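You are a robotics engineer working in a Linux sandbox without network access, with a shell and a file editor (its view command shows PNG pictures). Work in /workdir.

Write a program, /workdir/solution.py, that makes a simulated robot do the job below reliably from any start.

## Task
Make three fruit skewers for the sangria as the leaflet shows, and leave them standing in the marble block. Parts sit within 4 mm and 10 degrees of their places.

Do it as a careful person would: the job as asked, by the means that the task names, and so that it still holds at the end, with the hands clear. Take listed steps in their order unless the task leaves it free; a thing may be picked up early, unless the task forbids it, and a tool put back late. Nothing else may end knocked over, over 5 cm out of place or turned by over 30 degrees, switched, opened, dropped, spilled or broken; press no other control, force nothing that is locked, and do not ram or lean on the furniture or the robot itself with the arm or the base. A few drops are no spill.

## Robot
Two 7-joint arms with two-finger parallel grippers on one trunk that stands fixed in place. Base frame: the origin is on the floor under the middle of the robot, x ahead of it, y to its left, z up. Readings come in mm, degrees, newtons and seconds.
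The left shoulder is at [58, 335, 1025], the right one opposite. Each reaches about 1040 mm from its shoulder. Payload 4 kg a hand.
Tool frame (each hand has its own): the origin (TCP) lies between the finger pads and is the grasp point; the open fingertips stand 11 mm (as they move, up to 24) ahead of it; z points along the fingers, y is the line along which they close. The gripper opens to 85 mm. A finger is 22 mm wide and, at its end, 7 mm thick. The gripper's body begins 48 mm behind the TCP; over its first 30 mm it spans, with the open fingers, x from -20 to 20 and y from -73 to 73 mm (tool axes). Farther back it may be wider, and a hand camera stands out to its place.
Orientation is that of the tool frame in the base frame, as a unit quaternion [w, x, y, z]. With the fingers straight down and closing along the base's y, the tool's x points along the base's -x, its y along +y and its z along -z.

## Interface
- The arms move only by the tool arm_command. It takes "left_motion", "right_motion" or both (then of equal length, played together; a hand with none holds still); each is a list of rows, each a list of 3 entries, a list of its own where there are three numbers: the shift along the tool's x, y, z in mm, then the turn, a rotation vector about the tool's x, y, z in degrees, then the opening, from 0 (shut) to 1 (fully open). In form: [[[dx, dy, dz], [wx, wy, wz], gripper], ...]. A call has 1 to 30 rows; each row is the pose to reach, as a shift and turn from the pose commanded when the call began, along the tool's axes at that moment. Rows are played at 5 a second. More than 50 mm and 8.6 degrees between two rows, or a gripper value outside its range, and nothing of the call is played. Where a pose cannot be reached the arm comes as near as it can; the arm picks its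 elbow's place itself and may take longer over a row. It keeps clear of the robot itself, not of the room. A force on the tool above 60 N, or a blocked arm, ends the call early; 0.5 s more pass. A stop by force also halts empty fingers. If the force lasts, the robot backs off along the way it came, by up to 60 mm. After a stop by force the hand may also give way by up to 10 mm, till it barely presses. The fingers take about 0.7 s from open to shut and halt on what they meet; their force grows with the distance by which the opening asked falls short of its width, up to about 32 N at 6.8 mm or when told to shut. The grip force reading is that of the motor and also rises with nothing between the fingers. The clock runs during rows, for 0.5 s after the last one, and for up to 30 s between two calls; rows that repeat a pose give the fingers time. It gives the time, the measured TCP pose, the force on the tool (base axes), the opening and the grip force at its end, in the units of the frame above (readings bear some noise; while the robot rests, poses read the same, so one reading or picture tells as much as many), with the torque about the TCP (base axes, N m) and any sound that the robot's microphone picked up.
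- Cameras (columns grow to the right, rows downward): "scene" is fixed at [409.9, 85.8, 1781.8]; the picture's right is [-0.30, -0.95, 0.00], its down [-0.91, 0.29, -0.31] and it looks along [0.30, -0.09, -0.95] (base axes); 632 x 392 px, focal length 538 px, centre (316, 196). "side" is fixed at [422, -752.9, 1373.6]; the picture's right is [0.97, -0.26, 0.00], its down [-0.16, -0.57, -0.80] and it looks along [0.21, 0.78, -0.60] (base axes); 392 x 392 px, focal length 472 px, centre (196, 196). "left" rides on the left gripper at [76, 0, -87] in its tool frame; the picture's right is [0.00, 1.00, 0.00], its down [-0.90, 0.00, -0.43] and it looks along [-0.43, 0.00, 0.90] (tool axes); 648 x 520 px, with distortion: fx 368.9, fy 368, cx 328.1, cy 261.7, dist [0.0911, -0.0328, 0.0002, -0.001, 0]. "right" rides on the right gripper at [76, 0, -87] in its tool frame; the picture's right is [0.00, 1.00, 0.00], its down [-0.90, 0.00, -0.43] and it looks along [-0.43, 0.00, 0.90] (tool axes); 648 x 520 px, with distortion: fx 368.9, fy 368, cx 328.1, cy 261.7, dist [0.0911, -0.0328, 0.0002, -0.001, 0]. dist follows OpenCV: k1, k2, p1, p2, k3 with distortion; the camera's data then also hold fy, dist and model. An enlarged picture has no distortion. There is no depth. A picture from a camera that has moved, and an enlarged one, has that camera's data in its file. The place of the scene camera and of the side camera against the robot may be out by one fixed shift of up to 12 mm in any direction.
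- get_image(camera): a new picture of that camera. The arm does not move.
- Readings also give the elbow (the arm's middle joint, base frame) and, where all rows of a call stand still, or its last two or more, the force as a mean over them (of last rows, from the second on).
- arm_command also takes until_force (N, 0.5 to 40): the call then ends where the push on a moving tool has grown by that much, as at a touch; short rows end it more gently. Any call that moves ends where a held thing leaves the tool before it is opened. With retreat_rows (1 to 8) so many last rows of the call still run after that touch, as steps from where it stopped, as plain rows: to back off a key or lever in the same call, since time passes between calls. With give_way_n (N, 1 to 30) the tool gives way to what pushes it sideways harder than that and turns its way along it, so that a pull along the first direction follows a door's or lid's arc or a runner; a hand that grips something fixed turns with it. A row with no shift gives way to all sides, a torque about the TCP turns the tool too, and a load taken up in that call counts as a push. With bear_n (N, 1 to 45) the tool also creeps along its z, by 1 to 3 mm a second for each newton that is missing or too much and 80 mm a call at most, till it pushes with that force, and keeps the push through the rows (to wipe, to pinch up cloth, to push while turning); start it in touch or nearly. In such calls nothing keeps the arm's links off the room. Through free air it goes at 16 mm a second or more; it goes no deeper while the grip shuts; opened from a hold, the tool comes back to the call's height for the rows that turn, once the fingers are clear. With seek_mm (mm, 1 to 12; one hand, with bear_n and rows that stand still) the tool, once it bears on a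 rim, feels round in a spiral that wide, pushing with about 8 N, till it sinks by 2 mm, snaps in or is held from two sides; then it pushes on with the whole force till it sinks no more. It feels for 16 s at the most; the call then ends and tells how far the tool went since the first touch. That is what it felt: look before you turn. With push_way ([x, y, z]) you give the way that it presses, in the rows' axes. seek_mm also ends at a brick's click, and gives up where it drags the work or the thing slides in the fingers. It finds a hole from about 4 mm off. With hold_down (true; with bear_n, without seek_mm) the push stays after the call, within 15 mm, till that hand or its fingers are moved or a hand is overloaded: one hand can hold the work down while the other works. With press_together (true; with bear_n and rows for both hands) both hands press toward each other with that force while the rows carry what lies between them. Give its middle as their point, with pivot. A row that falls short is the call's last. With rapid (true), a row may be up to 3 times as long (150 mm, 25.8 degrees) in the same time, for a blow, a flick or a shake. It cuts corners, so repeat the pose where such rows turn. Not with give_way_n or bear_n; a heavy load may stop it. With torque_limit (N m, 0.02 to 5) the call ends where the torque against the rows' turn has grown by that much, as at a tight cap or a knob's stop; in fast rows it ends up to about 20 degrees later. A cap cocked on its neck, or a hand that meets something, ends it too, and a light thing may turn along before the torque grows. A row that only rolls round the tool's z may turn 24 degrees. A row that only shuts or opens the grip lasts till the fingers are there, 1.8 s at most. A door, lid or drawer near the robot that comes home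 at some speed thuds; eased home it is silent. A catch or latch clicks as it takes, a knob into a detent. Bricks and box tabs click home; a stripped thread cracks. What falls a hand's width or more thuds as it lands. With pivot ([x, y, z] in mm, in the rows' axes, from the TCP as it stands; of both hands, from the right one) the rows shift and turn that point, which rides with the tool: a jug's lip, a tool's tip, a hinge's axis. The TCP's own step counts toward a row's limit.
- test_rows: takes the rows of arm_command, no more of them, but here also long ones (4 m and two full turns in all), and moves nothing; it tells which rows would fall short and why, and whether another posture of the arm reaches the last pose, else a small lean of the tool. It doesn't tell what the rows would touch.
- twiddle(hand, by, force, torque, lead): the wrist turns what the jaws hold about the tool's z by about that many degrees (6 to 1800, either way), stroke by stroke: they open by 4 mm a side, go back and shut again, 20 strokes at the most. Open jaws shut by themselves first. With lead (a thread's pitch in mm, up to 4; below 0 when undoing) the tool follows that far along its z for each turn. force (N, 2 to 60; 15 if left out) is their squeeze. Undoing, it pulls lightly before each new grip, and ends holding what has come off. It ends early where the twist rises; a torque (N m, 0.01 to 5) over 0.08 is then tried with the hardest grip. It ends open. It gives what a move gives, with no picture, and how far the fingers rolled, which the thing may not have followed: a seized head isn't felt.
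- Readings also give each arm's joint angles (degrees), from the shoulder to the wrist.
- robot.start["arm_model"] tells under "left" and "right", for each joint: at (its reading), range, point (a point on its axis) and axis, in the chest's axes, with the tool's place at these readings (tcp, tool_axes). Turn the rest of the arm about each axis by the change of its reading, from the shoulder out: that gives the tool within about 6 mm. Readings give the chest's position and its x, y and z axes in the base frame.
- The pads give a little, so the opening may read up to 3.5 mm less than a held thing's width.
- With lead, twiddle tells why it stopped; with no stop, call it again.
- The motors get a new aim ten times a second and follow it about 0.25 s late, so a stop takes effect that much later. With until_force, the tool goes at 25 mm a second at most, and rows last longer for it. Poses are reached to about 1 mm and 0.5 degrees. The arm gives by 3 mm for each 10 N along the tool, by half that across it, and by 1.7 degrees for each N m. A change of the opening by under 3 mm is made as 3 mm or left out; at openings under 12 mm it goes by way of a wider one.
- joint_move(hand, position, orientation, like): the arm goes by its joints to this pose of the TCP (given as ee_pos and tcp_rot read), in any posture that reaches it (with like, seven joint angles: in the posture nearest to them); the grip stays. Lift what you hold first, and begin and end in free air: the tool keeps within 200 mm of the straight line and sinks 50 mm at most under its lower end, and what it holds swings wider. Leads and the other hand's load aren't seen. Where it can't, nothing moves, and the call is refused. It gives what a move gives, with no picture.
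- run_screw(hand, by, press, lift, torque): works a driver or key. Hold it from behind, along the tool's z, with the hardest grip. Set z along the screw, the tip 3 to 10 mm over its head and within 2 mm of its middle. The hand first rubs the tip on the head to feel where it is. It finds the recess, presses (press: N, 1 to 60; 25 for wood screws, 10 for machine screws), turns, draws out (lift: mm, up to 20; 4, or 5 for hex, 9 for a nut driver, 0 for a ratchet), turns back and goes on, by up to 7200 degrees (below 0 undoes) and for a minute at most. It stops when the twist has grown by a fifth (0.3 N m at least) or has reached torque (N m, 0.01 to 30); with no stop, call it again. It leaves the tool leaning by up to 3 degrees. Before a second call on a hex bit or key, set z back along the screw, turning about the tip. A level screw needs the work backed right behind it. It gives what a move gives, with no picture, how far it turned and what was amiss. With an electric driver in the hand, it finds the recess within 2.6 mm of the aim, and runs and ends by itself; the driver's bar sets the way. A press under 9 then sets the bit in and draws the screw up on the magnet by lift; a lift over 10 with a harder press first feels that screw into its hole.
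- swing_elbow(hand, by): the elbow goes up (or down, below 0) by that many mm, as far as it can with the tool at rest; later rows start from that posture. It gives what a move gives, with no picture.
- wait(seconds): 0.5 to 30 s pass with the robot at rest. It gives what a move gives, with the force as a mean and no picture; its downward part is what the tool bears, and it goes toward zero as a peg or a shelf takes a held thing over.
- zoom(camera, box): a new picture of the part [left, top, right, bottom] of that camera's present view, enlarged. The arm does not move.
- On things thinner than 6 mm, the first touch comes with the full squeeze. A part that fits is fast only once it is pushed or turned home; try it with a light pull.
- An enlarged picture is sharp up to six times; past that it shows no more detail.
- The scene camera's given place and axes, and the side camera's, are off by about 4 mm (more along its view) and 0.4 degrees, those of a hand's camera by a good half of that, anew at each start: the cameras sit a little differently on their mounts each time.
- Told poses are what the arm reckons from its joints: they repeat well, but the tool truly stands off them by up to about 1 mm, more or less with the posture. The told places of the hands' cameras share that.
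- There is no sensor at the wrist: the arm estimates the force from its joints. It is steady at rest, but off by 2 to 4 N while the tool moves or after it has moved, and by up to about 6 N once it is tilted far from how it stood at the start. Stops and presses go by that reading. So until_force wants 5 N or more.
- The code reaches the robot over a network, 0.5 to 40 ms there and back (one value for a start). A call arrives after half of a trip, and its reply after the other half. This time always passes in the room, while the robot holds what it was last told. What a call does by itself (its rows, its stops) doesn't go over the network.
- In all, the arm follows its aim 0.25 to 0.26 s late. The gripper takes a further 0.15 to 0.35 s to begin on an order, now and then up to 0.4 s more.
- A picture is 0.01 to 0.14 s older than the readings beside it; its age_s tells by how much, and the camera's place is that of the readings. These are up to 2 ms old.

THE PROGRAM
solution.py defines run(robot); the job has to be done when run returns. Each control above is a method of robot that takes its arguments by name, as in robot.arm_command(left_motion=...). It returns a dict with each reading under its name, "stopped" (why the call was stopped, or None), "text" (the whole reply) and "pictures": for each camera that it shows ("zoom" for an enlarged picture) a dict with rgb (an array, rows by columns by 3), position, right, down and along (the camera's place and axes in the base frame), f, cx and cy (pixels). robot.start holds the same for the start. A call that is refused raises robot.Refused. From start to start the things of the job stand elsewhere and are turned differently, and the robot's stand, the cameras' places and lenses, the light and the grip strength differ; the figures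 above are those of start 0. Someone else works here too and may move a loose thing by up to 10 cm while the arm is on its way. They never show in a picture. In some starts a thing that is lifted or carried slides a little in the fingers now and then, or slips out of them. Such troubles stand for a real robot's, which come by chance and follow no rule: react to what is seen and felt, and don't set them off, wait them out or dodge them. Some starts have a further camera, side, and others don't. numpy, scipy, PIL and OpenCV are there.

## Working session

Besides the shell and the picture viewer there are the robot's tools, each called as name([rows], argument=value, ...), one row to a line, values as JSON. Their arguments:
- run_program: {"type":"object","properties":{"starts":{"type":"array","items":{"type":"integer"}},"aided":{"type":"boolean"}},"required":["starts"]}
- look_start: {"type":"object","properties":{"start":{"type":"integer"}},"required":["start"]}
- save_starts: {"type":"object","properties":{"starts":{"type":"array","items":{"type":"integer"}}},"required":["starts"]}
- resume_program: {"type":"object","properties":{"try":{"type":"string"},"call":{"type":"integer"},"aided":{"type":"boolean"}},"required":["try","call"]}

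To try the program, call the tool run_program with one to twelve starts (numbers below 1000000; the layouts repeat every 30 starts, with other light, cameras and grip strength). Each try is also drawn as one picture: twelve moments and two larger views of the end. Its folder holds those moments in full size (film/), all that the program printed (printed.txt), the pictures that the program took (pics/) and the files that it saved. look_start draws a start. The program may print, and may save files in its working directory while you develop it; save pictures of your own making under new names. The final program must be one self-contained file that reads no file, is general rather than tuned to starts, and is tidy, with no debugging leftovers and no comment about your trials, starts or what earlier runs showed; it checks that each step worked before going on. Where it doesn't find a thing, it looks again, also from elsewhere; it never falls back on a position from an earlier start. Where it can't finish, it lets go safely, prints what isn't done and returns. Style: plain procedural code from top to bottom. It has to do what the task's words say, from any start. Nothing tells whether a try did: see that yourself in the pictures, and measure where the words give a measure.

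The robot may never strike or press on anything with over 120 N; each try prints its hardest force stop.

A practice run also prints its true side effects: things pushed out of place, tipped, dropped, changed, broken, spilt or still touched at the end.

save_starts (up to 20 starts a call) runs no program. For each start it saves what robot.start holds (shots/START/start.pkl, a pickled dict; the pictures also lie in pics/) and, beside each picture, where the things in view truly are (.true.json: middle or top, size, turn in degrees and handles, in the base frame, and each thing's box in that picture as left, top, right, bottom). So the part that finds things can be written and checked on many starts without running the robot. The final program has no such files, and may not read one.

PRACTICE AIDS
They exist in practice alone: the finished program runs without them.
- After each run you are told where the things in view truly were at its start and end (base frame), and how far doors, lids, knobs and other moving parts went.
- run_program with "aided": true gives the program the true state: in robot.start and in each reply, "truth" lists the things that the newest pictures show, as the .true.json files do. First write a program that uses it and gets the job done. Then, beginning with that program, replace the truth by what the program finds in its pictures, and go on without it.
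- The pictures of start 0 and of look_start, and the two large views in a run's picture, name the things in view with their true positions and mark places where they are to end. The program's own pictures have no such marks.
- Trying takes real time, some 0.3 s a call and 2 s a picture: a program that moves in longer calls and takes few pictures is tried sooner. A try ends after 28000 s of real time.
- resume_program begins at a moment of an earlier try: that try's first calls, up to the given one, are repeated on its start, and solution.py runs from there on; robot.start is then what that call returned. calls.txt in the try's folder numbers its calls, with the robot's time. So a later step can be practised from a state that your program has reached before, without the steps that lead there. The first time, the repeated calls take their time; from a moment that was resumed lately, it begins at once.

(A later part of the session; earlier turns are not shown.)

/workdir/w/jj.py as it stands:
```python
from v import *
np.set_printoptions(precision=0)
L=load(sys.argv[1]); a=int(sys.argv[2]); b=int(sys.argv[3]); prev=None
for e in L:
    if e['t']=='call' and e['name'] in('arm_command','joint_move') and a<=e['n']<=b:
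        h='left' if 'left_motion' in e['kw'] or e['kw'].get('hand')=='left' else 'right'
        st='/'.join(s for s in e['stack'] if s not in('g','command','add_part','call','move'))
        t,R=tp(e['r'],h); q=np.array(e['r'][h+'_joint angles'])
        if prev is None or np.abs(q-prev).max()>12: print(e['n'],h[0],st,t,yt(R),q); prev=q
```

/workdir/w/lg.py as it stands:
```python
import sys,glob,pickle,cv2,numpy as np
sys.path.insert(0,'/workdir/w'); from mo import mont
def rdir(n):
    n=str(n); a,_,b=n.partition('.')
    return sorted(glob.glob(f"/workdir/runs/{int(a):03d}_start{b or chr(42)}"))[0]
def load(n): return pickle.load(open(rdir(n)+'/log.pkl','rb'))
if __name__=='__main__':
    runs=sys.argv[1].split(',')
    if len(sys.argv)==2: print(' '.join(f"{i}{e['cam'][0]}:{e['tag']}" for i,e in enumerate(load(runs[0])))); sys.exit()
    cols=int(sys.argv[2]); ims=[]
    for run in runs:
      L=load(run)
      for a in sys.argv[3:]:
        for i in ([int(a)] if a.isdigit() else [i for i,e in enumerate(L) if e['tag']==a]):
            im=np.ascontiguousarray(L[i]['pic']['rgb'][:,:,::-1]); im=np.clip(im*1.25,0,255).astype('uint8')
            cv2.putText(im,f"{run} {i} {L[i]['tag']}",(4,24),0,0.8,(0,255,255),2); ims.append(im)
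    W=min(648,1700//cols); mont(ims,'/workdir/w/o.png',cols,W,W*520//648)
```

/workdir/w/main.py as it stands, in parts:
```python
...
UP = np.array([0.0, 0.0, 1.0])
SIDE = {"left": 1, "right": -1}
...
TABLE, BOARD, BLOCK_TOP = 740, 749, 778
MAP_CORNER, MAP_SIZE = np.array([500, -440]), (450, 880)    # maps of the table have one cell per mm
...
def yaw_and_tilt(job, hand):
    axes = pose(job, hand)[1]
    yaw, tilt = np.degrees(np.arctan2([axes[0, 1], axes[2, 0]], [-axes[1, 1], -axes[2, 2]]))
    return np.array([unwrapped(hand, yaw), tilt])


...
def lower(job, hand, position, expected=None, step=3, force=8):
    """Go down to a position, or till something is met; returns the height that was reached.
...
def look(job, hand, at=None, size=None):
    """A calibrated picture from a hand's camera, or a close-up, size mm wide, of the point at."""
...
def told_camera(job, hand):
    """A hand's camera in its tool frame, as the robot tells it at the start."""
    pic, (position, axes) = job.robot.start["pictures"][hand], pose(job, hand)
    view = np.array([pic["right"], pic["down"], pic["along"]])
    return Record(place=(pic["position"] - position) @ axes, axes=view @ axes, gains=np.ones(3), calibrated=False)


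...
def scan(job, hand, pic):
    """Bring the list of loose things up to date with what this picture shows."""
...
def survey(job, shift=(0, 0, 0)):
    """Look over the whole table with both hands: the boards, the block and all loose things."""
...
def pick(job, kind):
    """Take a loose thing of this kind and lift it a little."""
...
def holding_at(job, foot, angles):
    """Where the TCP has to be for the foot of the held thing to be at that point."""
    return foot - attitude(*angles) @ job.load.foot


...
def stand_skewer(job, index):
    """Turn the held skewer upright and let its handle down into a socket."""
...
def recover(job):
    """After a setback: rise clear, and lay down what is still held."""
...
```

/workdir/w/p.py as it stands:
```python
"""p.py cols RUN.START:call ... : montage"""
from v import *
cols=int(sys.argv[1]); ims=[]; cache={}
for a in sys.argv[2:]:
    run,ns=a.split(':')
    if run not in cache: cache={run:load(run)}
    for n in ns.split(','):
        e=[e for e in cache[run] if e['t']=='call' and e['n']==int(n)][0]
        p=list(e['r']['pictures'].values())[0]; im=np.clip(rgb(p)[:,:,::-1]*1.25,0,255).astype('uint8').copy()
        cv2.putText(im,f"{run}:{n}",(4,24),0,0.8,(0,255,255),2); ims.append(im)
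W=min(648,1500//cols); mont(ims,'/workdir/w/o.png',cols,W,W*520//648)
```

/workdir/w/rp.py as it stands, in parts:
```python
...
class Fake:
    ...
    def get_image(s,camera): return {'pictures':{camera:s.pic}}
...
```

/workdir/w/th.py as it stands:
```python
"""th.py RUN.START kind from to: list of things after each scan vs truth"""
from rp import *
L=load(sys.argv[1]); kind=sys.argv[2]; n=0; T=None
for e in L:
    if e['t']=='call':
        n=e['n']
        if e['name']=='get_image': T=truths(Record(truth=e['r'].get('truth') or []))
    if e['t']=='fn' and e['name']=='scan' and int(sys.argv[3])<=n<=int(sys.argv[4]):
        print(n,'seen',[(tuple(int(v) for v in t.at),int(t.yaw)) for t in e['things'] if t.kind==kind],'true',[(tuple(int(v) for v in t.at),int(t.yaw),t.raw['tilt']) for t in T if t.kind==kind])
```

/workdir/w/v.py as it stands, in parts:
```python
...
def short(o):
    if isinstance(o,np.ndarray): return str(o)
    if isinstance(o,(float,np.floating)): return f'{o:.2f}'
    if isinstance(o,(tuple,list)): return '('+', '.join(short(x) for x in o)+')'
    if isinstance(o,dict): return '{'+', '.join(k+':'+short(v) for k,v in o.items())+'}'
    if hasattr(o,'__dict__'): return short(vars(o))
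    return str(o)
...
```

```bash
cd /workdir/w; timeout 100 python3 v.py 14.14 44 260 | grep -v "fit_edges\|lower <\|survey\|in_place\|scan <\|fit_block\|stand_skewer\|fit_handle" | cut -c1-215 | head -90; timeout 100 python3 p.py 3 14.14:46,52,65
```

```text
44 91s pick/reach_for/lower/move r 12 [683.4  38.3 765.9] [-92.4 -22. ] op 29.6 F [-1.5  1.4  1.5] stopped in row 9 (right hand): the force on the 
45 92s pick/reach_for/move r 2 [683.5  38.5 766.9] [-92.4 -22. ] op 29.6 F [-0.7  1.6  0. ] 
46 pick/reach_for/look get_image right
    46 reach_for < pick (skewer) -> {thing:{kind:skewer, at:[684.  60. 740.], yaw:267.50}, hand:right, angles:[-92.5 -22. ], position:[683.   38.1 767.1], opening:30, ground:739.87}  
47 95s pick/set_opening r 2 [683.5  38.5 766.9] [-92.4 -22. ] op 16.0 F [-0.6  1.5  0.1] 
48 96s pick/move r 3 [682.5  38.4 808.8] [-92.5 -21.9] op 8.8 F [-0.7  3.3 -1.4] 
    48 pick < add_part (skewer) -> None (skewer, [-40.6   0.   37. ]) 
50 97s recover/recover/move r 3 [682.4  38.1 859.8] [-92.4 -21.6] op 0.0 F [ 0.   1.5 -0.8] 
68 135s park/travel/move r 9 [ 560.5 -329.9 1000.9] [40.4 20.2] op 85.1 F [-0.1  3.  -1.3] 
    68 choose_grasp < reach_for (skewer) -> {thing:{kind:skewer, at:[701.  62. 740.], yaw:274.00}, hand:right, angles:[-86. -22.], position:[702.5  40.2 767.2], opening:30}  
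69 140s pick/reach_for/travel/move r 18 [704.2  38.6 848.3] [-86.1 -21.8] op 30.1 F [-0.8  0.5 -1.4] 
70 141s pick/reach_for/travel/move r 3 [702.6  40.3 822.5] [-86.1 -21.9] op 30.1 F [ 0.3 -0.3 -0.6] 
71 pick/reach_for/look get_image right
    71 choose_grasp < reach_for (skewer) -> {thing:{kind:skewer, at:[587.  97. 740.], yaw:253.00}, hand:right, angles:[-107.  -22.], position:[580.6  76.1 767.2], opening:30}  
    71 choose_grasp < reach_for (skewer) -> {thing:{kind:skewer, at:[587.  97. 740.], yaw:253.00}, hand:right, angles:[-107.  -22.], position:[580.6  76.1 767.2], opening:30}  
72 142s pick/reach_for/travel/move r 1 [703.3  40.5 848.9] [-86.2 -21.9] op 30.1 F [-0.4  2.4 -1.6] 
73 144s pick/reach_for/travel/move r 4 [580.   75.9 852.2] [-106.9  -22.3] op 30.1 F [-0.9  1.7 -0.2] 
74 145s pick/reach_for/travel/move r 3 [581.1  76.  821. ] [-106.7  -21.6] op 30.1 F [-0.3  1.4 -0.7] 
75 pick/reach_for/look get_image right
    75 choose_grasp < reach_for (skewer) -> {thing:{kind:skewer, at:[588. 104. 740.], yaw:254.00}, hand:right, angles:[-106.  -22.], position:[582.   83.  767.2], opening:30}  
    75 choose_grasp < reach_for (skewer) -> {thing:{kind:skewer, at:[588. 104. 740.], yaw:254.00}, hand:right, angles:[-106.  -22.], position:[582.   83.  767.2], opening:30}  
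76 147s pick/reach_for/travel/move r 3 [581.7  82.7 822.3] [-106.2  -22.2] op 30.1 F [-0.4  0.7 -1.3] 
77 pick/reach_for/look get_image right
    77 choose_grasp < reach_for (skewer) -> {thing:{kind:skewer, at:[589. 105. 740.], yaw:254.00}, hand:right, angles:[-106.  -22.], position:[583.   84.  767.2], opening:30}  
78 149s pick/reach_for/move r 2 [583.4  84.  808.9] [-106.2  -21.9] op 30.1 F [-0.4  1.2 -1.4] 
79 151s pick/reach_for/lower/move r 7 [582.1  84.  775.2] [-105.7  -21.8] op 30.1 F [-0.3  1.   0.1] 
80 154s pick/reach_for/lower/move r 12 [583.3  83.9 765.9] [-106.2  -22. ] op 30.1 F [-0.3  0.5 -0.1] stopped in row 10 (right hand): the force on the
81 155s pick/reach_for/move r 2 [582.3  84.8 766.8] [-106.2  -21.9] op 30.1 F [ 0.   1.3 -0.9] 
82 pick/reach_for/look get_image right
    82 reach_for < pick (skewer) -> {thing:{kind:skewer, at:[588. 105. 740.], yaw:254.50}, hand:right, angles:[-106.  -22.], position:[583.   84.  767.1], opening:30, ground:739.87}  
83 157s pick/set_opening r 2 [582.4  84.7 766.8] [-105.7  -22. ] op 16.0 F [-0.5  1.1 -0.9] 
84 158s pick/move r 3 [582.4  84.2 809.3] [-106.2  -22.3] op 16.0 F [-2.   0.5 -1.8] 
    84 pick < add_part (skewer) -> None (skewer, [-40.2  -0.   36.7]) 
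100 181s park/travel/move r 9 [ 562.7 -329.3 1000.5] [40.3 20. ] op 30.1 F [-0.5  2.6  0.6] 
101 193s park r 0 [ 559.9 -329.8  999.6] [39.8 20.1] op 30.1 F [-0.4  1.1  0. ] 
    101 choose_grasp < reach_for (skewer) -> {thing:{kind:skewer, at:[698.  62. 740.], yaw:274.00}, hand:right, angles:[-86. -22.], position:[699.5  40.2 767.2], opening:30}  
102 197s pick/reach_for/travel/move r 18 [698.4  40.1 900.1] [-86. -22.] op 30.1 F [ 0.4  1.2 -0.9] 
103 198s pick/reach_for/travel/move r 4 [700.2  40.2 821.6] [-86.  -21.9] op 30.1 F [-0.3  1.2  0.4] 
104 pick/reach_for/look get_image right
    104 choose_grasp < reach_for (skewer) -> {thing:{kind:skewer, at:[698.  62. 740.], yaw:274.50}, hand:right, angles:[-85.5 -22. ], position:[699.7  40.2 767.2], opening:30}  
105 200s pick/reach_for/move r 2 [699.6  40.2 809.7] [-85.5 -21.9] op 30.1 F [ 1.2  0.7 -0.4] 
106 201s pick/reach_for/lower/move r 7 [700.3  40.6 803.8] [-85.5 -22.3] op 29.6 F [-1.3  1.6  1.6] stopped in row 4 (right hand): the force on the 
107 203s pick/reach_for/lower/move r 6 [700.6  40.3 803.6] [-85.5 -22.2] op 29.6 F [0.2 1.1 1.1] stopped in row 3 (right hand): the force on the 
108 204s pick/reach_for/lower/move r 26 [700.6  40.4 803.7] [-85.1 -21.9] op 29.6 F [-1.3  0.6  0.1] stopped in row 6 (right hand): the force on the 
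109 206s pick/reach_for/lower/move r 26 [700.4  40.3 803.7] [-85.2 -22.1] op 30.1 F [-0.1  2.  -0.2] stopped in row 5 (right hand): the force on the 
110 207s pick/reach_for/move r 3 [700.1  40.4 857.9] [-85.7 -22. ] op 30.1 F [-0.9  1.8 -0.3] 
    110 choose_grasp < reach_for (skewer) -> {thing:{kind:skewer, at:[698.  62. 740.], yaw:274.50}, hand:right, angles:[-85.5 -22. ], position:[699.7  40.2 767.2], opening:30}  
111 208s pick/reach_for/travel/move r 2 [700.4  40.5 900.5] [-85.8 -21.5] op 30.1 F [-0.2  1.5 -1.1] 
112 209s pick/reach_for/travel/move r 1 [699.3  40.3 899.8] [-85.3 -22. ] op 30.1 F [-0.5  1.8 -0.3] 
113 210s pick/reach_for/travel/move r 4 [699.9  40.2 821.4] [-85.3 -22. ] op 30.1 F [ 0.2  2.2 -1.2] 
114 pick/reach_for/look get_image right
    114 choose_grasp < reach_for (skewer) -> {thing:{kind:skewer, at:[698.  62. 740.], yaw:274.00}, hand:right, angles:[-86. -22.], position:[699.5  40.2 767.2], opening:30}  
115 212s pick/reach_for/move r 2 [699.9  40.4 810.8] [-86.1 -22.4] op 30.1 F [ 0.4  1.6 -0.4] 
116 214s pick/reach_for/lower/move r 8 [700.6  40.7 803.6] [-86.1 -22. ] op 29.6 F [-1.   2.   0.1] stopped in row 5 (right hand): the force on the 
117 215s pick/reach_for/lower/move r 6 [701.1  40.9 803.6] [-86.2 -21.9] op 29.6 F [-0.4  2.6  0.7] stopped in row 4 (right hand): the force on the 
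118 216s pick/reach_for/lower/move r 26 [701.   40.1 803.8] [-86.1 -21.9] op 30.1 F [-0.3  1.7  0.8] stopped in row 6 (right hand): the force on the 
119 218s pick/reach_for/lower/move r 26 [700.9  40.3 803.8] [-86.2 -21.9] op 30.1 F [-0.5  1.6  0.7] stopped in row 6 (right hand): the force on the 
120 219s pick/reach_for/move r 3 [700.8  40.1 858. ] [-85.9 -21.9] op 30.1 F [-0.3  0.7 -1.3] 
    120 choose_grasp < reach_for (skewer) -> {thing:{kind:skewer, at:[698.  62. 740.], yaw:274.00}, hand:right, angles:[-86. -22.], position:[699.5  40.2 767.2], opening:30}  
121 220s pick/reach_for/travel/move r 2 [700.7  39.2 900.8] [-85.8 -22.3] op 30.1 F [-0.6  0.5 -0.9] 
122 221s pick/reach_for/travel/move r 1 [699.4  40.6 899.6] [-85.9 -21.9] op 30.1 F [-0.8  0.7 -0.6] 
123 222s pick/reach_for/travel/move r 4 [699.3  40.4 821.6] [-85.9 -22. ] op 30.1 F [ 0.   1.4 -0.2] 
124 pick/reach_for/look get_image right
    124 choose_grasp < reach_for (skewer) -> {thing:{kind:skewer, at:[699.  62. 740.], yaw:273.50}, hand:right, angles:[-86.5 -22. ], position:[700.3  40.1 767.2], opening:30}  
125 224s pick/reach_for/move r 2 [700.6  40.  810.3] [-86.4 -22. ] op 30.1 F [ 0.4  1.7 -0.1] 
126 226s pick/reach_for/lower/move r 8 [701.   40.7 803.5] [-86.4 -22.2] op 29.6 F [-0.7  2.3  0.6] stopped in row 5 (right hand): the force on the 
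127 227s pick/reach_for/lower/move r 6 [701.9  40.6 803.6] [-86.5 -22.1] op 29.6 F [-1.5  2.6 -0.2] stopped in row 4 (right hand): the force on the 
128 228s pick/reach_for/lower/move r 26 [701.4  39.9 803.7] [-86.6 -21.9] op 30.1 F [0.4 1.5 0.3] stopped in row 5 (right hand): the force on the 
129 230s pick/reach_for/lower/move r 26 [701.6  40.  803.6] [-86.6 -22. ] op 29.6 F [-1.   0.9  0.9] stopped in row 6 (right hand): the force on the 
130 231s pick/reach_for/move r 3 [701.7  39.9 857.5] [-86.6 -21.9] op 30.1 F [-0.2  1.4 -1. ] 
    130 choose_grasp < reach_for (skewer) -> {thing:{kind:skewer, at:[699.  62. 740.], yaw:273.50}, hand:right, angles:[-86.5 -22. ], position:[700.3  40.1 767.2], opening:30}  
131 232s pick/reach_for/travel/move r 2 [702.3  39.5 901.2] [-86.7 -21.8] op 30.1 F [-0.5  0.7 -0.6] 
132 233s pick/reach_for/travel/move r 1 [699.7  40.4 899.6] [-86.7 -21.9] op 30.1 F [0.2 1.4 0.3] 
133 234s pick/reach_for/travel/move r 4 [700.3  40.7 822.1] [-86.2 -22.3] op 30.1 F [-0.2  1.2 -0.4] 
134 pick/reach_for/look get_image right
    134 choose_grasp < reach_for (skewer) -> {thing:{kind:skewer, at:[698.  62. 740.], yaw:274.00}, hand:right, angles:[-86. -22.], position:[699.5  40.2 767.2], opening:30}  
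135 236s pick/reach_for/move r 2 [700.1  40.1 809.4] [-86.1 -22. ] op 30.1 F [ 0.9  1.2 -0.5] 
136 238s pick/reach_for/lower/move r 7 [700.2  39.9 803.7] [-86.3 -21.8] op 29.6 F [0.2 0.9 1.8] stopped in row 4 (right hand): the force on the 
137 239s pick/reach_for/lower/move r 6 [700.4  40.6 803.8] [-86.3 -22. ] op 29.6 F [0.8 1.9 0.6] stopped in row 3 (right hand): the force on the 
138 240s pick/reach_for/lower/move r 26 [700.1  40.7 803.8] [-85.8 -22.2] op 30.1 F [0.7 0.8 0.9] stopped in row 5 (right hand): the force on the 
139 242s pick/reach_for/lower/move r 26 [699.9  41.  804. ] [-85.9 -22.2] op 29.6 F [-0.6  0.4  1.5] stopped in row 5 (right hand): the force on the 
140 243s pick/reach_for/move r 3 [699.7  41.2 857.9] [-85.8 -21.7] op 30.1 F [-1.2  0.6 -0.2] 
    140 choose_grasp < reach_for (skewer) -> {thing:{kind:skewer, at:[698.  62. 740.], yaw:274.00}, hand:right, angles:[-86. -22.], position:[699.5  40.2 767.2], opening:30}  
141 244s pick/reach_for/travel/move r 2 [699.9  40.5 900.3] [-86.4 -21.7] op 30.1 F [ 0.2  1.  -0.1] 
142 245s pick/reach_for/travel/move r 1 [700.3  40.4 900.5] [-85.9 -22.1] op 30.1 F [0.1 1.  0.2] 
143 246s pick/reach_for/travel/move r 4 [698.2  40.4 821.2] [-85.8 -22.1] op 30.1 F [-0.8  2.2 -0.4] 
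144 pick/reach_for/look get_image right
    144 choose_grasp < reach_for (skewer) -> {thing:{kind:skewer, at:[698.  62. 740.], yaw:274.00}, hand:right, angles:[-86. -22.], position:[699.5  40.2 767.2], opening:30}  
145 248s pick/reach_for/move r 2 [699.3  40.3 809.7] [-85.9 -21.8] op 30.1 F [-0.9  1.7 -0.4] 
146 250s pick/reach_for/lower/move r 7 [701.1  39.9 803.7] [-86. -22.] op 29.6 F [-0.3  2.2  1.7] stopped in row 5 (right hand): the force on the Traceback (most recent call last):
  File "/workdir/w/p.py", line 9, in <module>
    p=list(e['r']['pictures'].values())[0]; im=np.clip(rgb(p)[:,:,::-1]*1.25,0,255).astype('uint8').copy()
      ~~~~~~~~~~~~~~~~~~~~~~~~~~~~~~~~~^^^
IndexError: list index out of range
```

View /workdir/w/o.png

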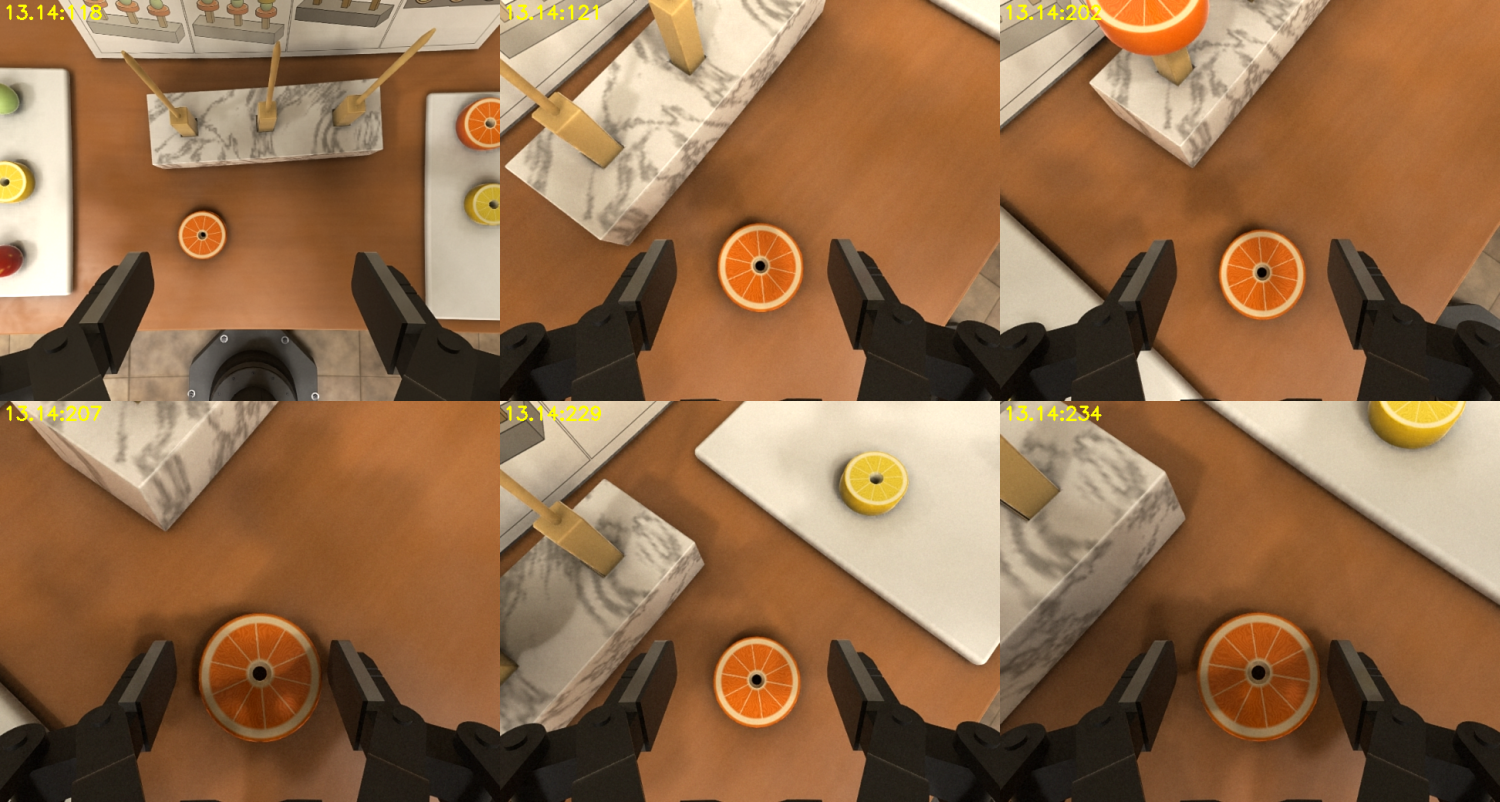

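```bash
cd /workdir/w; timeout 100 python3 v.py 14.16 276 345 | grep -v "fit_edges\|lower <\|in_place\|scan <\|fit_block\|park" | cut -c1-200 | head -60; timeout 100 python3 p.py 3 14.14:67,104 14.16:$(timeout 100 python3 v.py 14.16 290 345 | grep "get_image\|zoom" | grep -v "survey\|in_place" | head -4 | cut -d' ' -f1 | paste -sd,)
```

```text
276 486s pick/move l 3 [611.7 -99.2 808.2] [-49.9  40.2] op 28.5 F [ 0.   0.8 -1.1] 
    276 pick < add_part (melon) -> None (melon, [-9.7 -0.  25.7]) 
277 489s thread_fruit/travel/move l 7 [651.6 -55.6 808.1] [-2.9 39.8] op 28.5 F [-0.2 -1.1 -0.4] 
278 492s thread_fruit/move l 7 [650.3 -55.6 961.4] [-2.4 39.9] op 28.5 F [-2.  -0.5 -0.9] 
279 493s thread_fruit/move l 5 [707.7 -59.3 962.5] [-2.8 40.3] op 0.0 F [-1.8  0.6 -1.2] stopped in row 4 (left hand): the held thing lef
280 494s recover/recover/move l 1 [707.6 -58.8 962.7] [-2.8 40.3] op 0.0 F [-1.7  0.8 -1.7] 
284 500s survey/set_opening l 2 [ 558.9  328.9 1001. ] [-39.9  20.1] op 85.2 F [-0.3  0.4 -1.6] 
285 502s survey/travel/move l 8 [ 604.8  274.9 1000.4] [-0.1 25.8] op 85.2 F [0.4 0.5 0.3] 
286 survey/look get_image left
287 505s survey/travel/move l 9 [615.7  -0.2 958.8] [-0.1 25.4] op 85.2 F [-1.7  0.  -2. ] 
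288 survey/look get_image left
290 510s survey/travel/move r 8 [ 604.7 -274.7 1000.6] [ 0.1 25.3] op 85.2 F [-1.4  2.3  1.1] 
291 survey/look get_image right
292 512s survey/travel/move r 9 [615.7  -0.3 959.3] [ 0.1 25.5] op 85.2 F [-1.6 -0.1  0.4] 
293 survey/look get_image right
    294 choose_grasp < reach_for (melon) -> {thing:{kind:melon, at:[596.  23. 740.], yaw:0.00}, hand:left, angles:[-50  40], position:[590.4  29.7 766.2], opening:45}  
295 522s pick/reach_for/travel/move l 11 [589.   29.4 821.4] [-50.1  39.7] op 45.2 F [-1.   0.7 -0.4] 
296 pick/reach_for/look get_image left
    296 choose_grasp < reach_for (melon) -> {thing:{kind:melon, at:[596.  26. 740.], yaw:0.00}, hand:left, angles:[-50  40], position:[590.4  32.7 766.2], opening:45}  
297 524s pick/reach_for/move l 2 [590.9  32.5 808.3] [-50.2  40.1] op 45.2 F [-1.6  0.5 -0.9] 
298 526s pick/reach_for/lower/move l 7 [590.   33.3 774.2] [-49.7  40.4] op 45.2 F [-1.6 -0.1  0. ] 
299 528s pick/reach_for/lower/move l 12 [590.5  32.8 763.9] [-49.8  40. ] op 45.2 F [-1.2  0.5  1.8] stopped in row 9 (left hand): the force on the t
300 529s pick/reach_for/move l 2 [590.   32.6 766. ] [-50.3  40. ] op 45.2 F [-2.7 -0.4  0.1] 
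301 pick/reach_for/look get_image left
    301 reach_for < pick (melon) -> {thing:{kind:melon, at:[597.  25. 740.], yaw:0.00}, hand:left, angles:[-50  40], position:[590.4  32.7 766.3], opening:45, ground:740.10}  
302 532s pick/set_opening l 2 [590.5  32.6 766.4] [-50.3  39.7] op 24.0 F [-2.8 -1.  -0.4] 
303 533s pick/set_opening l 2 [590.4  32.6 766.4] [-50.3  39.7] op 45.2 F [-2.9 -1.  -0.3] 
304 535s recover/recover/move l 5 [589.9  33.6 860.2] [-50.2  39.7] op 45.2 F [-0.3 -1.4 -0.7] 
309 551s survey/set_opening l 2 [559.7 329.7 999.3] [-40.1  20.2] op 85.2 F [-1.2  1.5 -2. ] 
310 553s survey/travel/move l 8 [ 655.3  274.9 1000.3] [-0.2 25.5] op 85.2 F [-1.2 -0.3 -0.6] 
311 survey/look get_image left
312 556s survey/travel/move l 9 [666.4  -0.1 960.4] [ 0.4 25.4] op 85.2 F [-1.3 -1.9 -1.6] 
313 survey/look get_image left
315 562s survey/travel/move r 8 [ 655.  -274.7  999.9] [-0.1 25.4] op 85.2 F [-1.1  0.3  1.5] 
316 survey/look get_image right
317 564s survey/travel/move r 9 [664.3  -0.6 959.5] [-0.  25.7] op 85.2 F [-2.1  0.  -0.5] 
318 survey/look get_image right
    319 choose_grasp < reach_for (melon) -> {thing:{kind:melon, at:[591.  26. 740.], yaw:0.00}, hand:right, angles:[50 40], position:[585.4  19.3 766.2], opening:45}  
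320 574s pick/reach_for/travel/move r 12 [583.8  18.6 820.5] [50.3 39.7] op 45.2 F [-2.9 -0.3  0.1] 
321 pick/reach_for/look get_image right
    321 choose_grasp < reach_for (melon) -> {thing:{kind:melon, at:[593.  26. 740.], yaw:0.00}, hand:right, angles:[50 40], position:[587.4  19.3 766.2], opening:45}  
322 576s pick/reach_for/move r 2 [588.1  19.4 808.1] [49.8 40. ] op 45.2 F [-3.6  0.7  1.8] 
323 578s pick/reach_for/lower/move r 7 [587.4  19.  774.5] [49.9 39.7] op 45.2 F [-2.6  0.7  2.5] 
324 580s pick/reach_for/lower/move r 12 [586.9  19.7 763.6] [50.  40.2] op 45.2 F [-3.   0.6  2. ] stopped in row 11 (right hand): the force on the
325 581s pick/reach_for/move r 2 [587.9  19.6 765.5] [50.1 40.2] op 45.2 F [-2.5  0.2 -0.5] 
326 pick/reach_for/look get_image right
    326 reach_for < pick (melon) -> {thing:{kind:melon, at:[593.  27. 740.], yaw:0.00}, hand:right, angles:[50 40], position:[587.4  19.3 766. ], opening:45, ground:739.80}  
327 584s pick/set_opening r 2 [587.8  19.6 765.4] [50.1 40.2] op 28.5 F [-2.4 -0.2 -0.3] 
328 585s pick/move r 3 [587.9  19.4 807.7] [50.  39.9] op 28.5 F [-3.5  1.2 -1.1] 
    328 pick < add_part (melon) -> None (melon, [-9.6 -0.  25.4]) 
329 587s thread_fruit/travel/move r 7 [652.  -58.1 807.5] [-2.3 40.2] op 28.5 F [-1.7  2.1  0.8] 
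330 589s thread_fruit/move r 7 [652.1 -58.7 961. ] [-2.3 39.8] op 28.5 F [-1.4  1.6  0.7] 
331 590s thread_fruit/move r 5 [708.8 -58.7 960.5] [-1.8 40.1] op 28.5 F [-1.9  0.7  1.4] 
332 thread_fruit/look zoom right
    332 fit_pin < thread_fruit ([775.6 -62.6 923.1], -2.13) -> [774.1 -61.2 923.1]  
333 thread_fruit/look_down_bore/look zoom right
    333 fit_bore < look_down_bore (melon, [717.8 -58.9 934.9]) -> None  
334 592s recover/recover/move r 1 [709.2 -58.9 961.2] [-1.8 40. ] op 28.5 F [-1.8  1.7 -0.3] 
335 595s recover/recover/put_down/travel/move r 8 [619.9  -0.2 809.3] [50.  40.2] op 28.0 F [-2.   1.4  0.7] 
336 599s recover/recover/put_down/lower/move r 20 [620.5  -0.1 765.4] [49.9 40.2] op 28.0 F [-3.7  1.1  3. ] stopped in row 19 (right hand): the force on the
```

View /workdir/w/o.png

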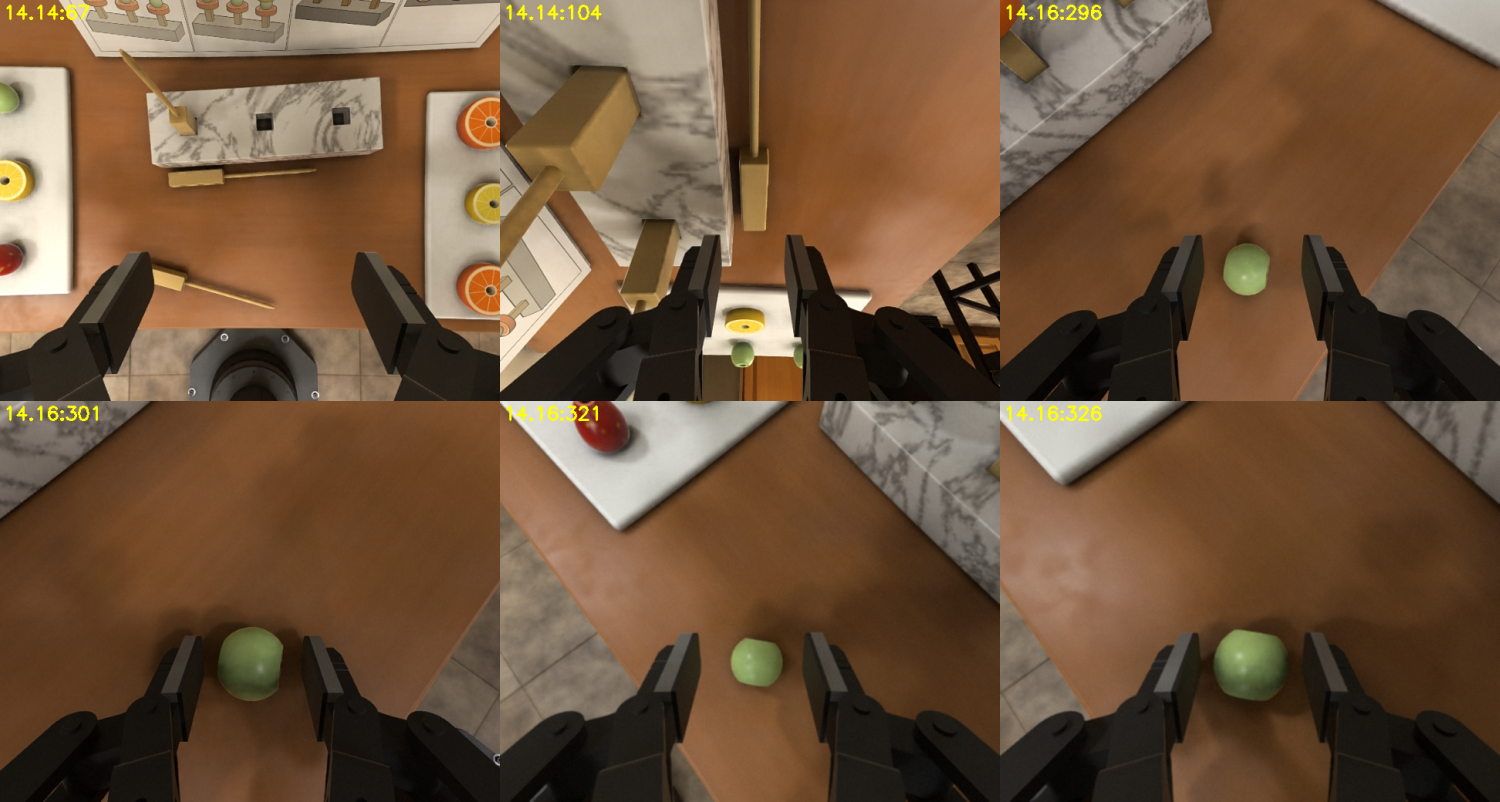

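```bash
cd /workdir/w; timeout 100 python3 th.py 14.18 skewer 38 200 | uniq -f1 | cut -c1-230; timeout 100 python3 th.py 14.74 strawberry 378 470 | cut -c1-230; timeout 100 python3 v.py 14.18 64 100 | grep get_image; timeout 100 python3 v.py 14.74 378 470 | grep get_image | cut -d' ' -f1,2 | paste -sd' '
```

```text
41 seen [((637, -57, 740), 89)] true [((568, 114, 748), 279, 90), ((637, -57, 748), 89, 90), ((764, 68, 840), 8, 0)]
46 seen [((637, -56, 740), 89)] true [((568, 114, 748), 279, 90), ((637, -57, 748), 89, 90), ((764, 68, 840), 8, 0)]
80 seen [] true [((568, 114, 748), 279, 90), ((775, -9, 840), 8, 0), ((764, 68, 840), 8, 0)]
152 seen [((573, 96, 740), 279)] true [((568, 114, 748), 279, 90), ((775, -9, 840), 8, 0), ((764, 68, 840), 8, 0)]
155 seen [((569, 114, 740), 279)] true [((568, 114, 748), 279, 90), ((775, -9, 840), 8, 0), ((764, 68, 840), 8, 0)]
183 seen [] true [((786, -87, 840), 9, 0), ((775, -9, 840), 8, 0), ((764, 68, 840), 8, 0)]
394 seen [] true [((602, -133, 755), -140, 0), ((750, 65, 882), -171, 0), ((754, -350, 764), -115, 0)]
394 seen [] true [((602, -133, 755), -140, 0), ((750, 65, 882), -171, 0), ((754, -350, 764), -115, 0)]
394 seen [] true [((602, -133, 755), -140, 0), ((750, 65, 882), -171, 0), ((754, -350, 764), -115, 0)]
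394 seen [((754, -349, 749), 0)] true [((602, -133, 755), -140, 0), ((750, 65, 882), -171, 0), ((754, -350, 764), -115, 0)]
397 seen [((753, -350, 749), 0)] true [((602, -133, 755), -140, 0), ((750, 65, 882), -171, 0), ((754, -350, 764), -115, 0)]
402 seen [((753, -350, 749), 0)] true [((602, -133, 755), -140, 0), ((750, 65, 882), -171, 0), ((754, -350, 764), -115, 0)]
437 seen [] true [((602, -133, 755), -140, 0), ((750, 65, 882), -171, 0), ((754, -12, 882), -160, 0)]
437 seen [] true [((602, -133, 755), -140, 0), ((750, 65, 882), -171, 0), ((754, -12, 882), -160, 0)]
437 seen [] true [((602, -133, 755), -140, 0), ((750, 65, 882), -171, 0), ((754, -12, 882), -160, 0)]
437 seen [] true [((602, -133, 755), -140, 0), ((750, 65, 882), -171, 0), ((754, -12, 882), -160, 0)]
451 seen [] true [((602, -133, 755), -140, 0), ((750, 65, 882), -171, 0), ((754, -12, 882), -160, 0)]
451 seen [] true [((602, -133, 755), -140, 0), ((750, 65, 882), -171, 0), ((754, -12, 882), -160, 0)]
451 seen [] true [((602, -133, 755), -140, 0), ((750, 65, 882), -171, 0), ((754, -12, 882), -160, 0)]
451 seen [((602, -135, 740), 0)] true [((602, -133, 755), -140, 0), ((750, 65, 882), -171, 0), ((754, -12, 882), -160, 0)]
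454 seen [((601, -133, 740), 0)] true [((602, -133, 755), -140, 0), ((750, 65, 882), -171, 0), ((754, -12, 882), -160, 0)]
459 seen [((600, -134, 740), 0)] true [((602, -133, 755), -140, 0), ((750, 65, 882), -171, 0), ((754, -12, 882), -160, 0)]
68 in_place/look get_image left
72 survey/look get_image left
74 survey/look get_image left
78 survey/look get_image right
80 survey/look get_image right
84 in_place/look get_image right
87 survey/look get_image left
89 survey/look get_image left
92 survey/look get_image right
94 survey/look get_image right
98 in_place/look get_image right
381 in_place/look 386 survey/look 388 survey/look 392 survey/look 394 survey/look 397 pick/reach_for/look 402 pick/reach_for/look 421 in_place/look 426 in_place/look 429 survey/look 431 survey/look 435 survey/look 437 survey/look 441 in_place/look 444 survey/look 446 survey/look 449 survey/look 451 survey/look 454 pick/reach_for/look 459 pick/reach_for/look
```

```bash
cd /workdir/w; timeout 100 python3 v.py 14.14 146 420 | grep -v "fit_edges\|lower\|survey\|in_place\|scan <\|fit_block\|stand_skewer\|fit_handle" | grep -B3 -A1 "passed its\|66\|recover" | cut -c1-200 | tail -50; timeout 100 python3 v.py 14.16 0 1000 | grep -B8 "recover/recover/move" | tail -12 | cut -c1-200
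```

```text
275 491s pick/reach_for/travel/move r 4 [699.9  40.3 822.2] [-85.6 -21.9] op 30.1 F [ 0.1  1.8 -0.6] 
276 pick/reach_for/look get_image right
    276 choose_grasp < reach_for (skewer) -> {thing:{kind:skewer, at:[699.  62. 740.], yaw:273.50}, hand:left, angles:[-86.5 -10. ], position:[700.1  43.8 766.3], opening:30}  
    276 choose_grasp < reach_for (skewer) -> {thing:{kind:skewer, at:[699.  62. 740.], yaw:273.50}, hand:left, angles:[-86.5 -10. ], position:[700.1  43.8 766.3], opening:30}  
277 493s pick/reach_for/use/park/travel/move r 2 [699.6  39.6 900.4] [-85.6 -21.8] op 30.1 F [ 1.2  0.9 -1.2] 
278 498s pick/reach_for/use/park/travel/move r 18 [ 559.2 -330.1  997.2] [39.7 20.6] op 30.1 F [0.  2.3 0.4] 
279 500s pick/reach_for/travel/move l 8 [580.2  44.6 898.8] [-86.5 -10.4] op 29.6 F [-1.7  1.2  2. ] 
280 502s pick/reach_for/travel/move l 3 [684.   43.9 900. ] [-86.4  -9.7] op 29.6 F [-1.5  1.5  1.7] 
281 502s recover/recover/move l 1 [683.8  44.  899.8] [-86.4  -9.7] op 29.6 F [-1.4  1.5  1.7] 
297 536s park/travel/move r 9 [ 557.8 -330.4 1000.7] [39.9 19.9] op 85.1 F [0.3 1.8 1. ] 
--
    301 choose_grasp < reach_for (skewer) -> {thing:{kind:skewer, at:[699.  62. 740.], yaw:273.50}, hand:right, angles:[-86.5 -22. ], position:[700.3  40.1 767.2], opening:30}  
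302 546s pick/reach_for/move r 2 [700.7  40.4 809. ] [-86.5 -21.9] op 29.6 F [-0.5  2.2  0. ] 
307 553s pick/reach_for/move r 3 [700.6  40.7 857.9] [-86.2 -22. ] op 29.6 F [-0.8  1.2 -1.6] 
    307 choose_grasp < reach_for (skewer) -> {thing:{kind:skewer, at:[699.  62. 740.], yaw:273.50}, hand:left, angles:[-86.5 -10. ], position:[700.1  43.8 766.3], opening:30}  
308 554s pick/reach_for/use/park/travel/move r 2 [700.5  39.9 899.9] [-86.3 -22. ] op 29.6 F [-0.1  1.1  0.3] 
309 558s pick/reach_for/use/park/travel/move r 18 [ 560.3 -329.6 1000. ] [40.1 20. ] op 29.6 F [-0.5  1.6 -0.5] 
310 560s pick/reach_for/travel/move l 8 [580.6  44.  899.3] [-86.3 -10.1] op 30.1 F [-1.8  1.2  1.2] 
311 562s pick/reach_for/travel/move l 3 [683.8  43.7 900.5] [-86.5  -9.9] op 30.1 F [-2.3  1.   0.1] 
312 563s recover/recover/move l 1 [683.7  43.8 900.5] [-86.5  -9.9] op 30.1 F [-2.3  1.   0.2] 
327 592s park/travel/move r 9 [ 559.6 -330.8 1000.9] [40. 20.] op 84.8 F [-0.4  1.6 -0.1] 
--
342 617s pick/reach_for/use/park/travel/move r 18 [ 561.7 -330.3 1000.8] [40.4 19.9] op 29.6 F [0.4 1.  0.5] 
343 621s pick/reach_for/travel/move l 14 [752.5  98.3 959.8] [-131.5  -22.2] op 30.4 F [-0.4  2.4  0.4] 
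344 622s pick/reach_for/travel/move l 6 [765.9  90.6 884. ] [-130.8  -20.7] op 30.4 F [-2.5  2.9 -2.3] stopped in row 6 (left hand): the force on the t
345 623s recover/recover/move l 1 [767.   91.5 889.6] [-130.7  -21.5] op 30.4 F [-2.   0.4  0.1] 
347 625s recover/recover/move l 1 [764.5  92.5 934.9] [-130.9  -21.9] op 30.4 F [-2.3  2.   0.4] 
367 664s park/travel/move r 9 [ 560.2 -330.1  999.8] [40.  20.1] op 85.1 F [0.3 2.1 0. ] 
    367 choose_grasp < reach_for (skewer) -> {thing:{kind:skewer, at:[701.  62. 740.], yaw:273.50}, hand:right, angles:[-86.5 -22. ], position:[702.3  40.1 767.2], opening:30}  
368 668s pick/reach_for/travel/move r 18 [701.4  40.3 899.6] [-86.4 -22. ] op 29.6 F [-0.4  1.9 -0.1] 
369 670s pick/reach_for/travel/move r 4 [702.9  40.  821.7] [-86.3 -21.9] op 29.6 F [-2.   1.4 -0.2] 
370 pick/reach_for/look get_image right
    370 choose_grasp < reach_for (skewer) -> {thing:{kind:skewer, at:[699.  62. 740.], yaw:273.50}, hand:left, angles:[-86.5 -10. ], position:[700.1  43.8 766.3], opening:30}  
    370 choose_grasp < reach_for (skewer) -> {thing:{kind:skewer, at:[699.  62. 740.], yaw:273.50}, hand:left, angles:[-86.5 -10. ], position:[700.1  43.8 766.3], opening:30}  
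371 672s pick/reach_for/use/park/travel/move r 2 [702.4  40.3 901. ] [-86.4 -21.9] op 29.6 F [ 0.1  0.8 -0.1] 
372 676s pick/reach_for/use/park/travel/move r 18 [ 559.4 -329.8  999.5] [40.3 20.5] op 29.6 F [-0.3  2.1  0.7] 
373 679s pick/reach_for/travel/move l 8 [579.2  44.5 899.4] [-86.8  -9.9] op 29.6 F [-1.6  1.3  1.6] 
374 682s pick/reach_for/travel/move l 4 [682.1  43.6 899. ] [-86.4 -10.1] op 29.6 F [-1.4  2.   0.7] 
375 682s recover/recover/move l 1 [681.9  43.7 899.3] [-86.4 -10.2] op 29.6 F [-2.4  1.7  0.2] 
391 716s park/travel/move r 9 [ 560.7 -331.1 1000.3] [40.2 19.9] op 85.1 F [ 0.2  2.5 -0.4] 
--
402 733s pick/reach_for/travel/move r 1 [700.2  40.4 900.7] [-85.2 -22.2] op 30.4 F [-1.   0.1 -0.2] 
403 734s pick/reach_for/travel/move r 4 [699.2  40.2 821.7] [-85.4 -21.8] op 30.4 F [-0.5  0.5 -1.4] 
404 pick/reach_for/look get_image right
    404 choose_grasp < reach_for (skewer) -> {thing:{kind:skewer, at:[699.  62. 740.], yaw:273.50}, hand:left, angles:[-86.5 -10. ], position:[700.1  43.8 766.3], opening:30}  
    404 choose_grasp < reach_for (skewer) -> {thing:{kind:skewer, at:[699.  62. 740.], yaw:273.50}, hand:left, angles:[-86.5 -10. ], position:[700.1  43.8 766.3], opening:30}  
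405 736s pick/reach_for/use/park/travel/move r 2 [699.8  40.  901. ] [-85.4 -21.8] op 30.4 F [0.  1.8 0.4] 
406 740s pick/reach_for/use/park/travel/move r 18 [ 558.6 -330.3  999.5] [40.  20.2] op 30.4 F [1.  1.7 1. ] 
407 743s pick/reach_for/travel/move l 9 [684.   75.9 964.5] [-81.2  -6.5] op 29.6 F [-2.7  2.4  1. ] 
408 744s recover/recover/move l 1 [683.9  75.9 964.2] [-81.2  -6.3] op 29.6 F [-2.6  2.8  1.6] 
683 1244s pick/reach_for/travel/move r 9 [ 626.1 -342.   942.3] [43.3 26.9] op 48.5 F [-3.2  1.4  0.8] 
684 1244s recover/recover/move r 1 [ 626.1 -342.   942.2] [43.3 26.5] op 48.5 F [-1.9  0.8  0.9] 
--
721 1315s thread_fruit/lower/move r 11 [770.2  17.  891.9] [-3.  40.1] op 31.2 F [-1.2  1.5  2.9] stopped in row 9 (right hand): the force on the 
    721 lower < thread_fruit (right, [769.7  16.6 880.9], 897.91) -> 891.90 (strawberry, [-9.  -0.2 25.7]) 
722 1316s thread_fruit/let_go/move r 1 [770.3  16.9 892. ] [-2.5 39.7] op 31.2 F [-2.5  2.   3. ] 
723 1317s thread_fruit/let_go/set_opening r 2 [770.2  16.9 891.9] [-2.4 39.7] op 47.5 F [-2.4  2.   2.4] 
724 1319s thread_fruit/let_go/move r 5 [734.7  18.6 944.2] [-2.9 40.4] op 47.5 F [-1.1  1.7  0. ] 
725 1320s in_place/travel/move r 3 [672.2  20.8 907.4] [-2.5 55. ] op 47.5 F [-1.7  2.9  1.6] 
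726 in_place/look get_image right
    726 in_place < add_part (strawberry, 1) -> True  
727 1321s recover/recover/move r 1 [672.4  20.7 907.4] [-2.6 54.9] op 47.5 F [-1.8  2.9  1.5] 
```

```bash
cd /workdir/w; timeout 100 python3 jj.py 14.16 665 690;  python3 - <<'EOF'
from v import *
L=load('14.16')
for e in L:
    if e['t']=='call' and e['n'] in(682,683): print(e['n'],e['name'],e['r']['text'][:700])
    if e['t']=='fn' and e['name']=='choose_grasp': last=e
    if e['t']=='call' and e['n']==683: print(short(last['out']))
EOF
timeout 100 python3 th.py 14.14 skewer 325 345 | cut -c1-250
```

```text
665 l thread_fruit/travel [659. 100. 817.] [-2. 40.] [ -2.  58. -52. 103. -69. -53.  71.]
666 l thread_fruit [657.  99. 961.] [-3. 40.] [ -6.  44. -60.  97. -92. -54.  92.]
670 l thread_fruit/aim_at_pin [772.  96. 960.] [-3. 40.] [ -3.  55. -58.  74. -96. -55. 111.]
679 l in_place/travel [678.  99. 909.] [-3. 55.] [ -4.  54. -56. 109. -56. -62.  61.]
681 l park/travel [560. 330. 999.] [-40.  20.] [ -54.   57.  -99.   94. -122.  -75.  176.]
682 l park [ 560.  330. 1000.] [-40.  20.] [-10.  19.  -1.  96. -18.  53.  59.]
683 r pick/reach_for/travel [ 626. -342.  942.] [43. 27.] [ -42.   91. -127.   92.  -87. -100.  175.]
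685 r in_place/travel [674.  20. 909.] [-3. 55.] [   9.   87.  -95.   91.  -38. -103.   86.]
687 r survey/park/travel [ 559. -329. 1002.] [40. 20.] [ -44.   77. -123.   94. -102. -102.  164.]
688 r survey/park [ 561. -331.  999.] [40. 20.] [-10.  19.  -0.  96. -19.  53.  59.]
690 l survey/travel [ 630.  275. 1000.] [ 0. 26.] [19. 22. 17. 94. -6. 39. -1.]
682 joint_move time: 1242.1
left_ee_pos: [559.7, 330.3, 1000.3]
left_tcp_rot: [0.058, 0.925, -0.337, 0.164]
left_ft_force: [0.0, 0.3, -0.9]
left_moment: [0.07, 0.1, 0.02]
left_opening: 48.0
left_finger_force: 0.1
left_joint angles: [-10.0, 19.2, -0.8, 95.5, -18.4, 53.3, 58.9]
left_elbow: [195.0, 358.8, 1421.9]
right_ee_pos: [559.9, -330.1, 999.9]
right_tcp_rot: [-0.061, 0.925, 0.336, 0.165]
right_ft_force: [-1.0, 1.0, 0.1]
right_moment: [0.1, -0.26, -0.25]
right_opening: 28.8
right_finger_force: 36.5
right_joint angles: [-53.6, 57.4, -98.8, 94.1, -121.7, -75.1, 175.2]
right_elbow: [258.1, -619.9, 1257.0]
chest position: [-0.1, 0.0, 1024.7]
chest axes: [[1.0, 0.0, 0.0], [0.0, 1.0, 0.0], [0.0, 0.0, 1.0]]
683 arm_command time: 1243.8
left_ee_pos: [559.9, 330.1, 1000.3]
left_tcp_rot: [0.058, 0.925, -0.338, 0.164]
left_ft_force: [-0.4, 0.7, -0.3]
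left_moment: [-0.04, -0.02, 0.13]
left_opening: 48.0
left_finger_force: 0.1
left_joint angles: [-9.9, 19.2, -0.8, 95.5, -18.4, 53.3, 58.9]
left_elbow: [195.0, 358.8, 1421.9]
right_ee_pos: [626.1, -342.0, 942.3]
right_tcp_rot: [-0.084, 0.904, 0.359, 0.217]
right_ft_force: [-3.2, 1.4, 0.8]
right_moment: [-0.03, -0.49, -0.34]
right_opening: 48.5
right_finger_force: 0.2
right_joint angles: [-42.0, 90.9, -127.2, 91.6, -87.0, -100.5, 175.3]
right_elbow: [361.9, -623.0, 1023.0]
right hand out of reach, approached as far as the arm can: row 3 (row 3: joint 7 at its end (1 is 
{thing:{kind:strawberry, at:[ 760. -358.  749.], yaw:0.00}, hand:right, angles:[50 40], position:[ 754.4 -364.6  774.9], opening:48}
326 seen [((699, 63, 740), 274)] true [((754, -12, 840), 4, 0), ((749, 66, 840), 4, 0), ((649, 7, 748), 4, 90)]
326 seen [((699, 63, 740), 274)] true [((754, -12, 840), 4, 0), ((749, 66, 840), 4, 0), ((649, 7, 748), 4, 90)]
326 seen [((701, 62, 740), 274)] true [((754, -12, 840), 4, 0), ((749, 66, 840), 4, 0), ((649, 7, 748), 4, 90)]
326 seen [((701, 62, 740), 274)] true [((754, -12, 840), 4, 0), ((749, 66, 840), 4, 0), ((649, 7, 748), 4, 90)]
330 seen [((698, 62, 740), 274)] true [((754, -12, 840), 4, 0), ((749, 66, 840), 4, 0), ((649, 7, 748), 4, 90)]
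340 seen [((699, 62, 740), 273), ((767, 114, 740), 228)] true [((754, -12, 840), 4, 0), ((749, 66, 840), 4, 0), ((649, 7, 748), 4, 90)]
```

```bash
cd /workdir/w; cp main.py main_v2.py; cat > x1.py <<'EOF'

class _Done(Exception): pass
def aim_at_socket(job, mouth, yaw):
    lower(job, job.hand, holding_at(job, mouth + 9 * UP, job.angles[job.hand]), step=5)
    raise _Done()
def _run(robot):
    job = Record(robot=robot, reply=robot.start, hand="right", load=None, things=[], failed=[], stacks=[[], [], []],
                 opening={hand: 85 for hand in SIDE}, ground=np.full(MAP_SIZE, BLOCK_TOP, np.float32))
    job.cameras = {hand: told_camera(job, hand) for hand in SIDE}
    job.angles = {hand: yaw_and_tilt(job, hand) for hand in SIDE}
    job.blocks = {hand: Record(top=np.zeros(3), yaw=0) for hand in SIDE}
    survey(job); bad = 0
    for k in range(26):
        try:
            job.failed = []
            pick(job, "skewer")
            try: stand_skewer(job, k % 3)
            except _Done: pass
            recover(job)
            scan(job, job.hand, look(job, job.hand))
            if not any(t.kind == "skewer" for t in job.things): survey(job)
        except (Setback, robot.Refused) as e:
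            print(k, e, job.reply[job.hand + "_opening"]); bad += 1
            robot.get_image(camera=job.hand); robot.get_image(camera="scene")
            if bad > 3: return
            job.load = None; recover(job); survey(job)
EOF
cat main.py dbg.py x1.py > ../solution.py
```

```text
(no output)
```

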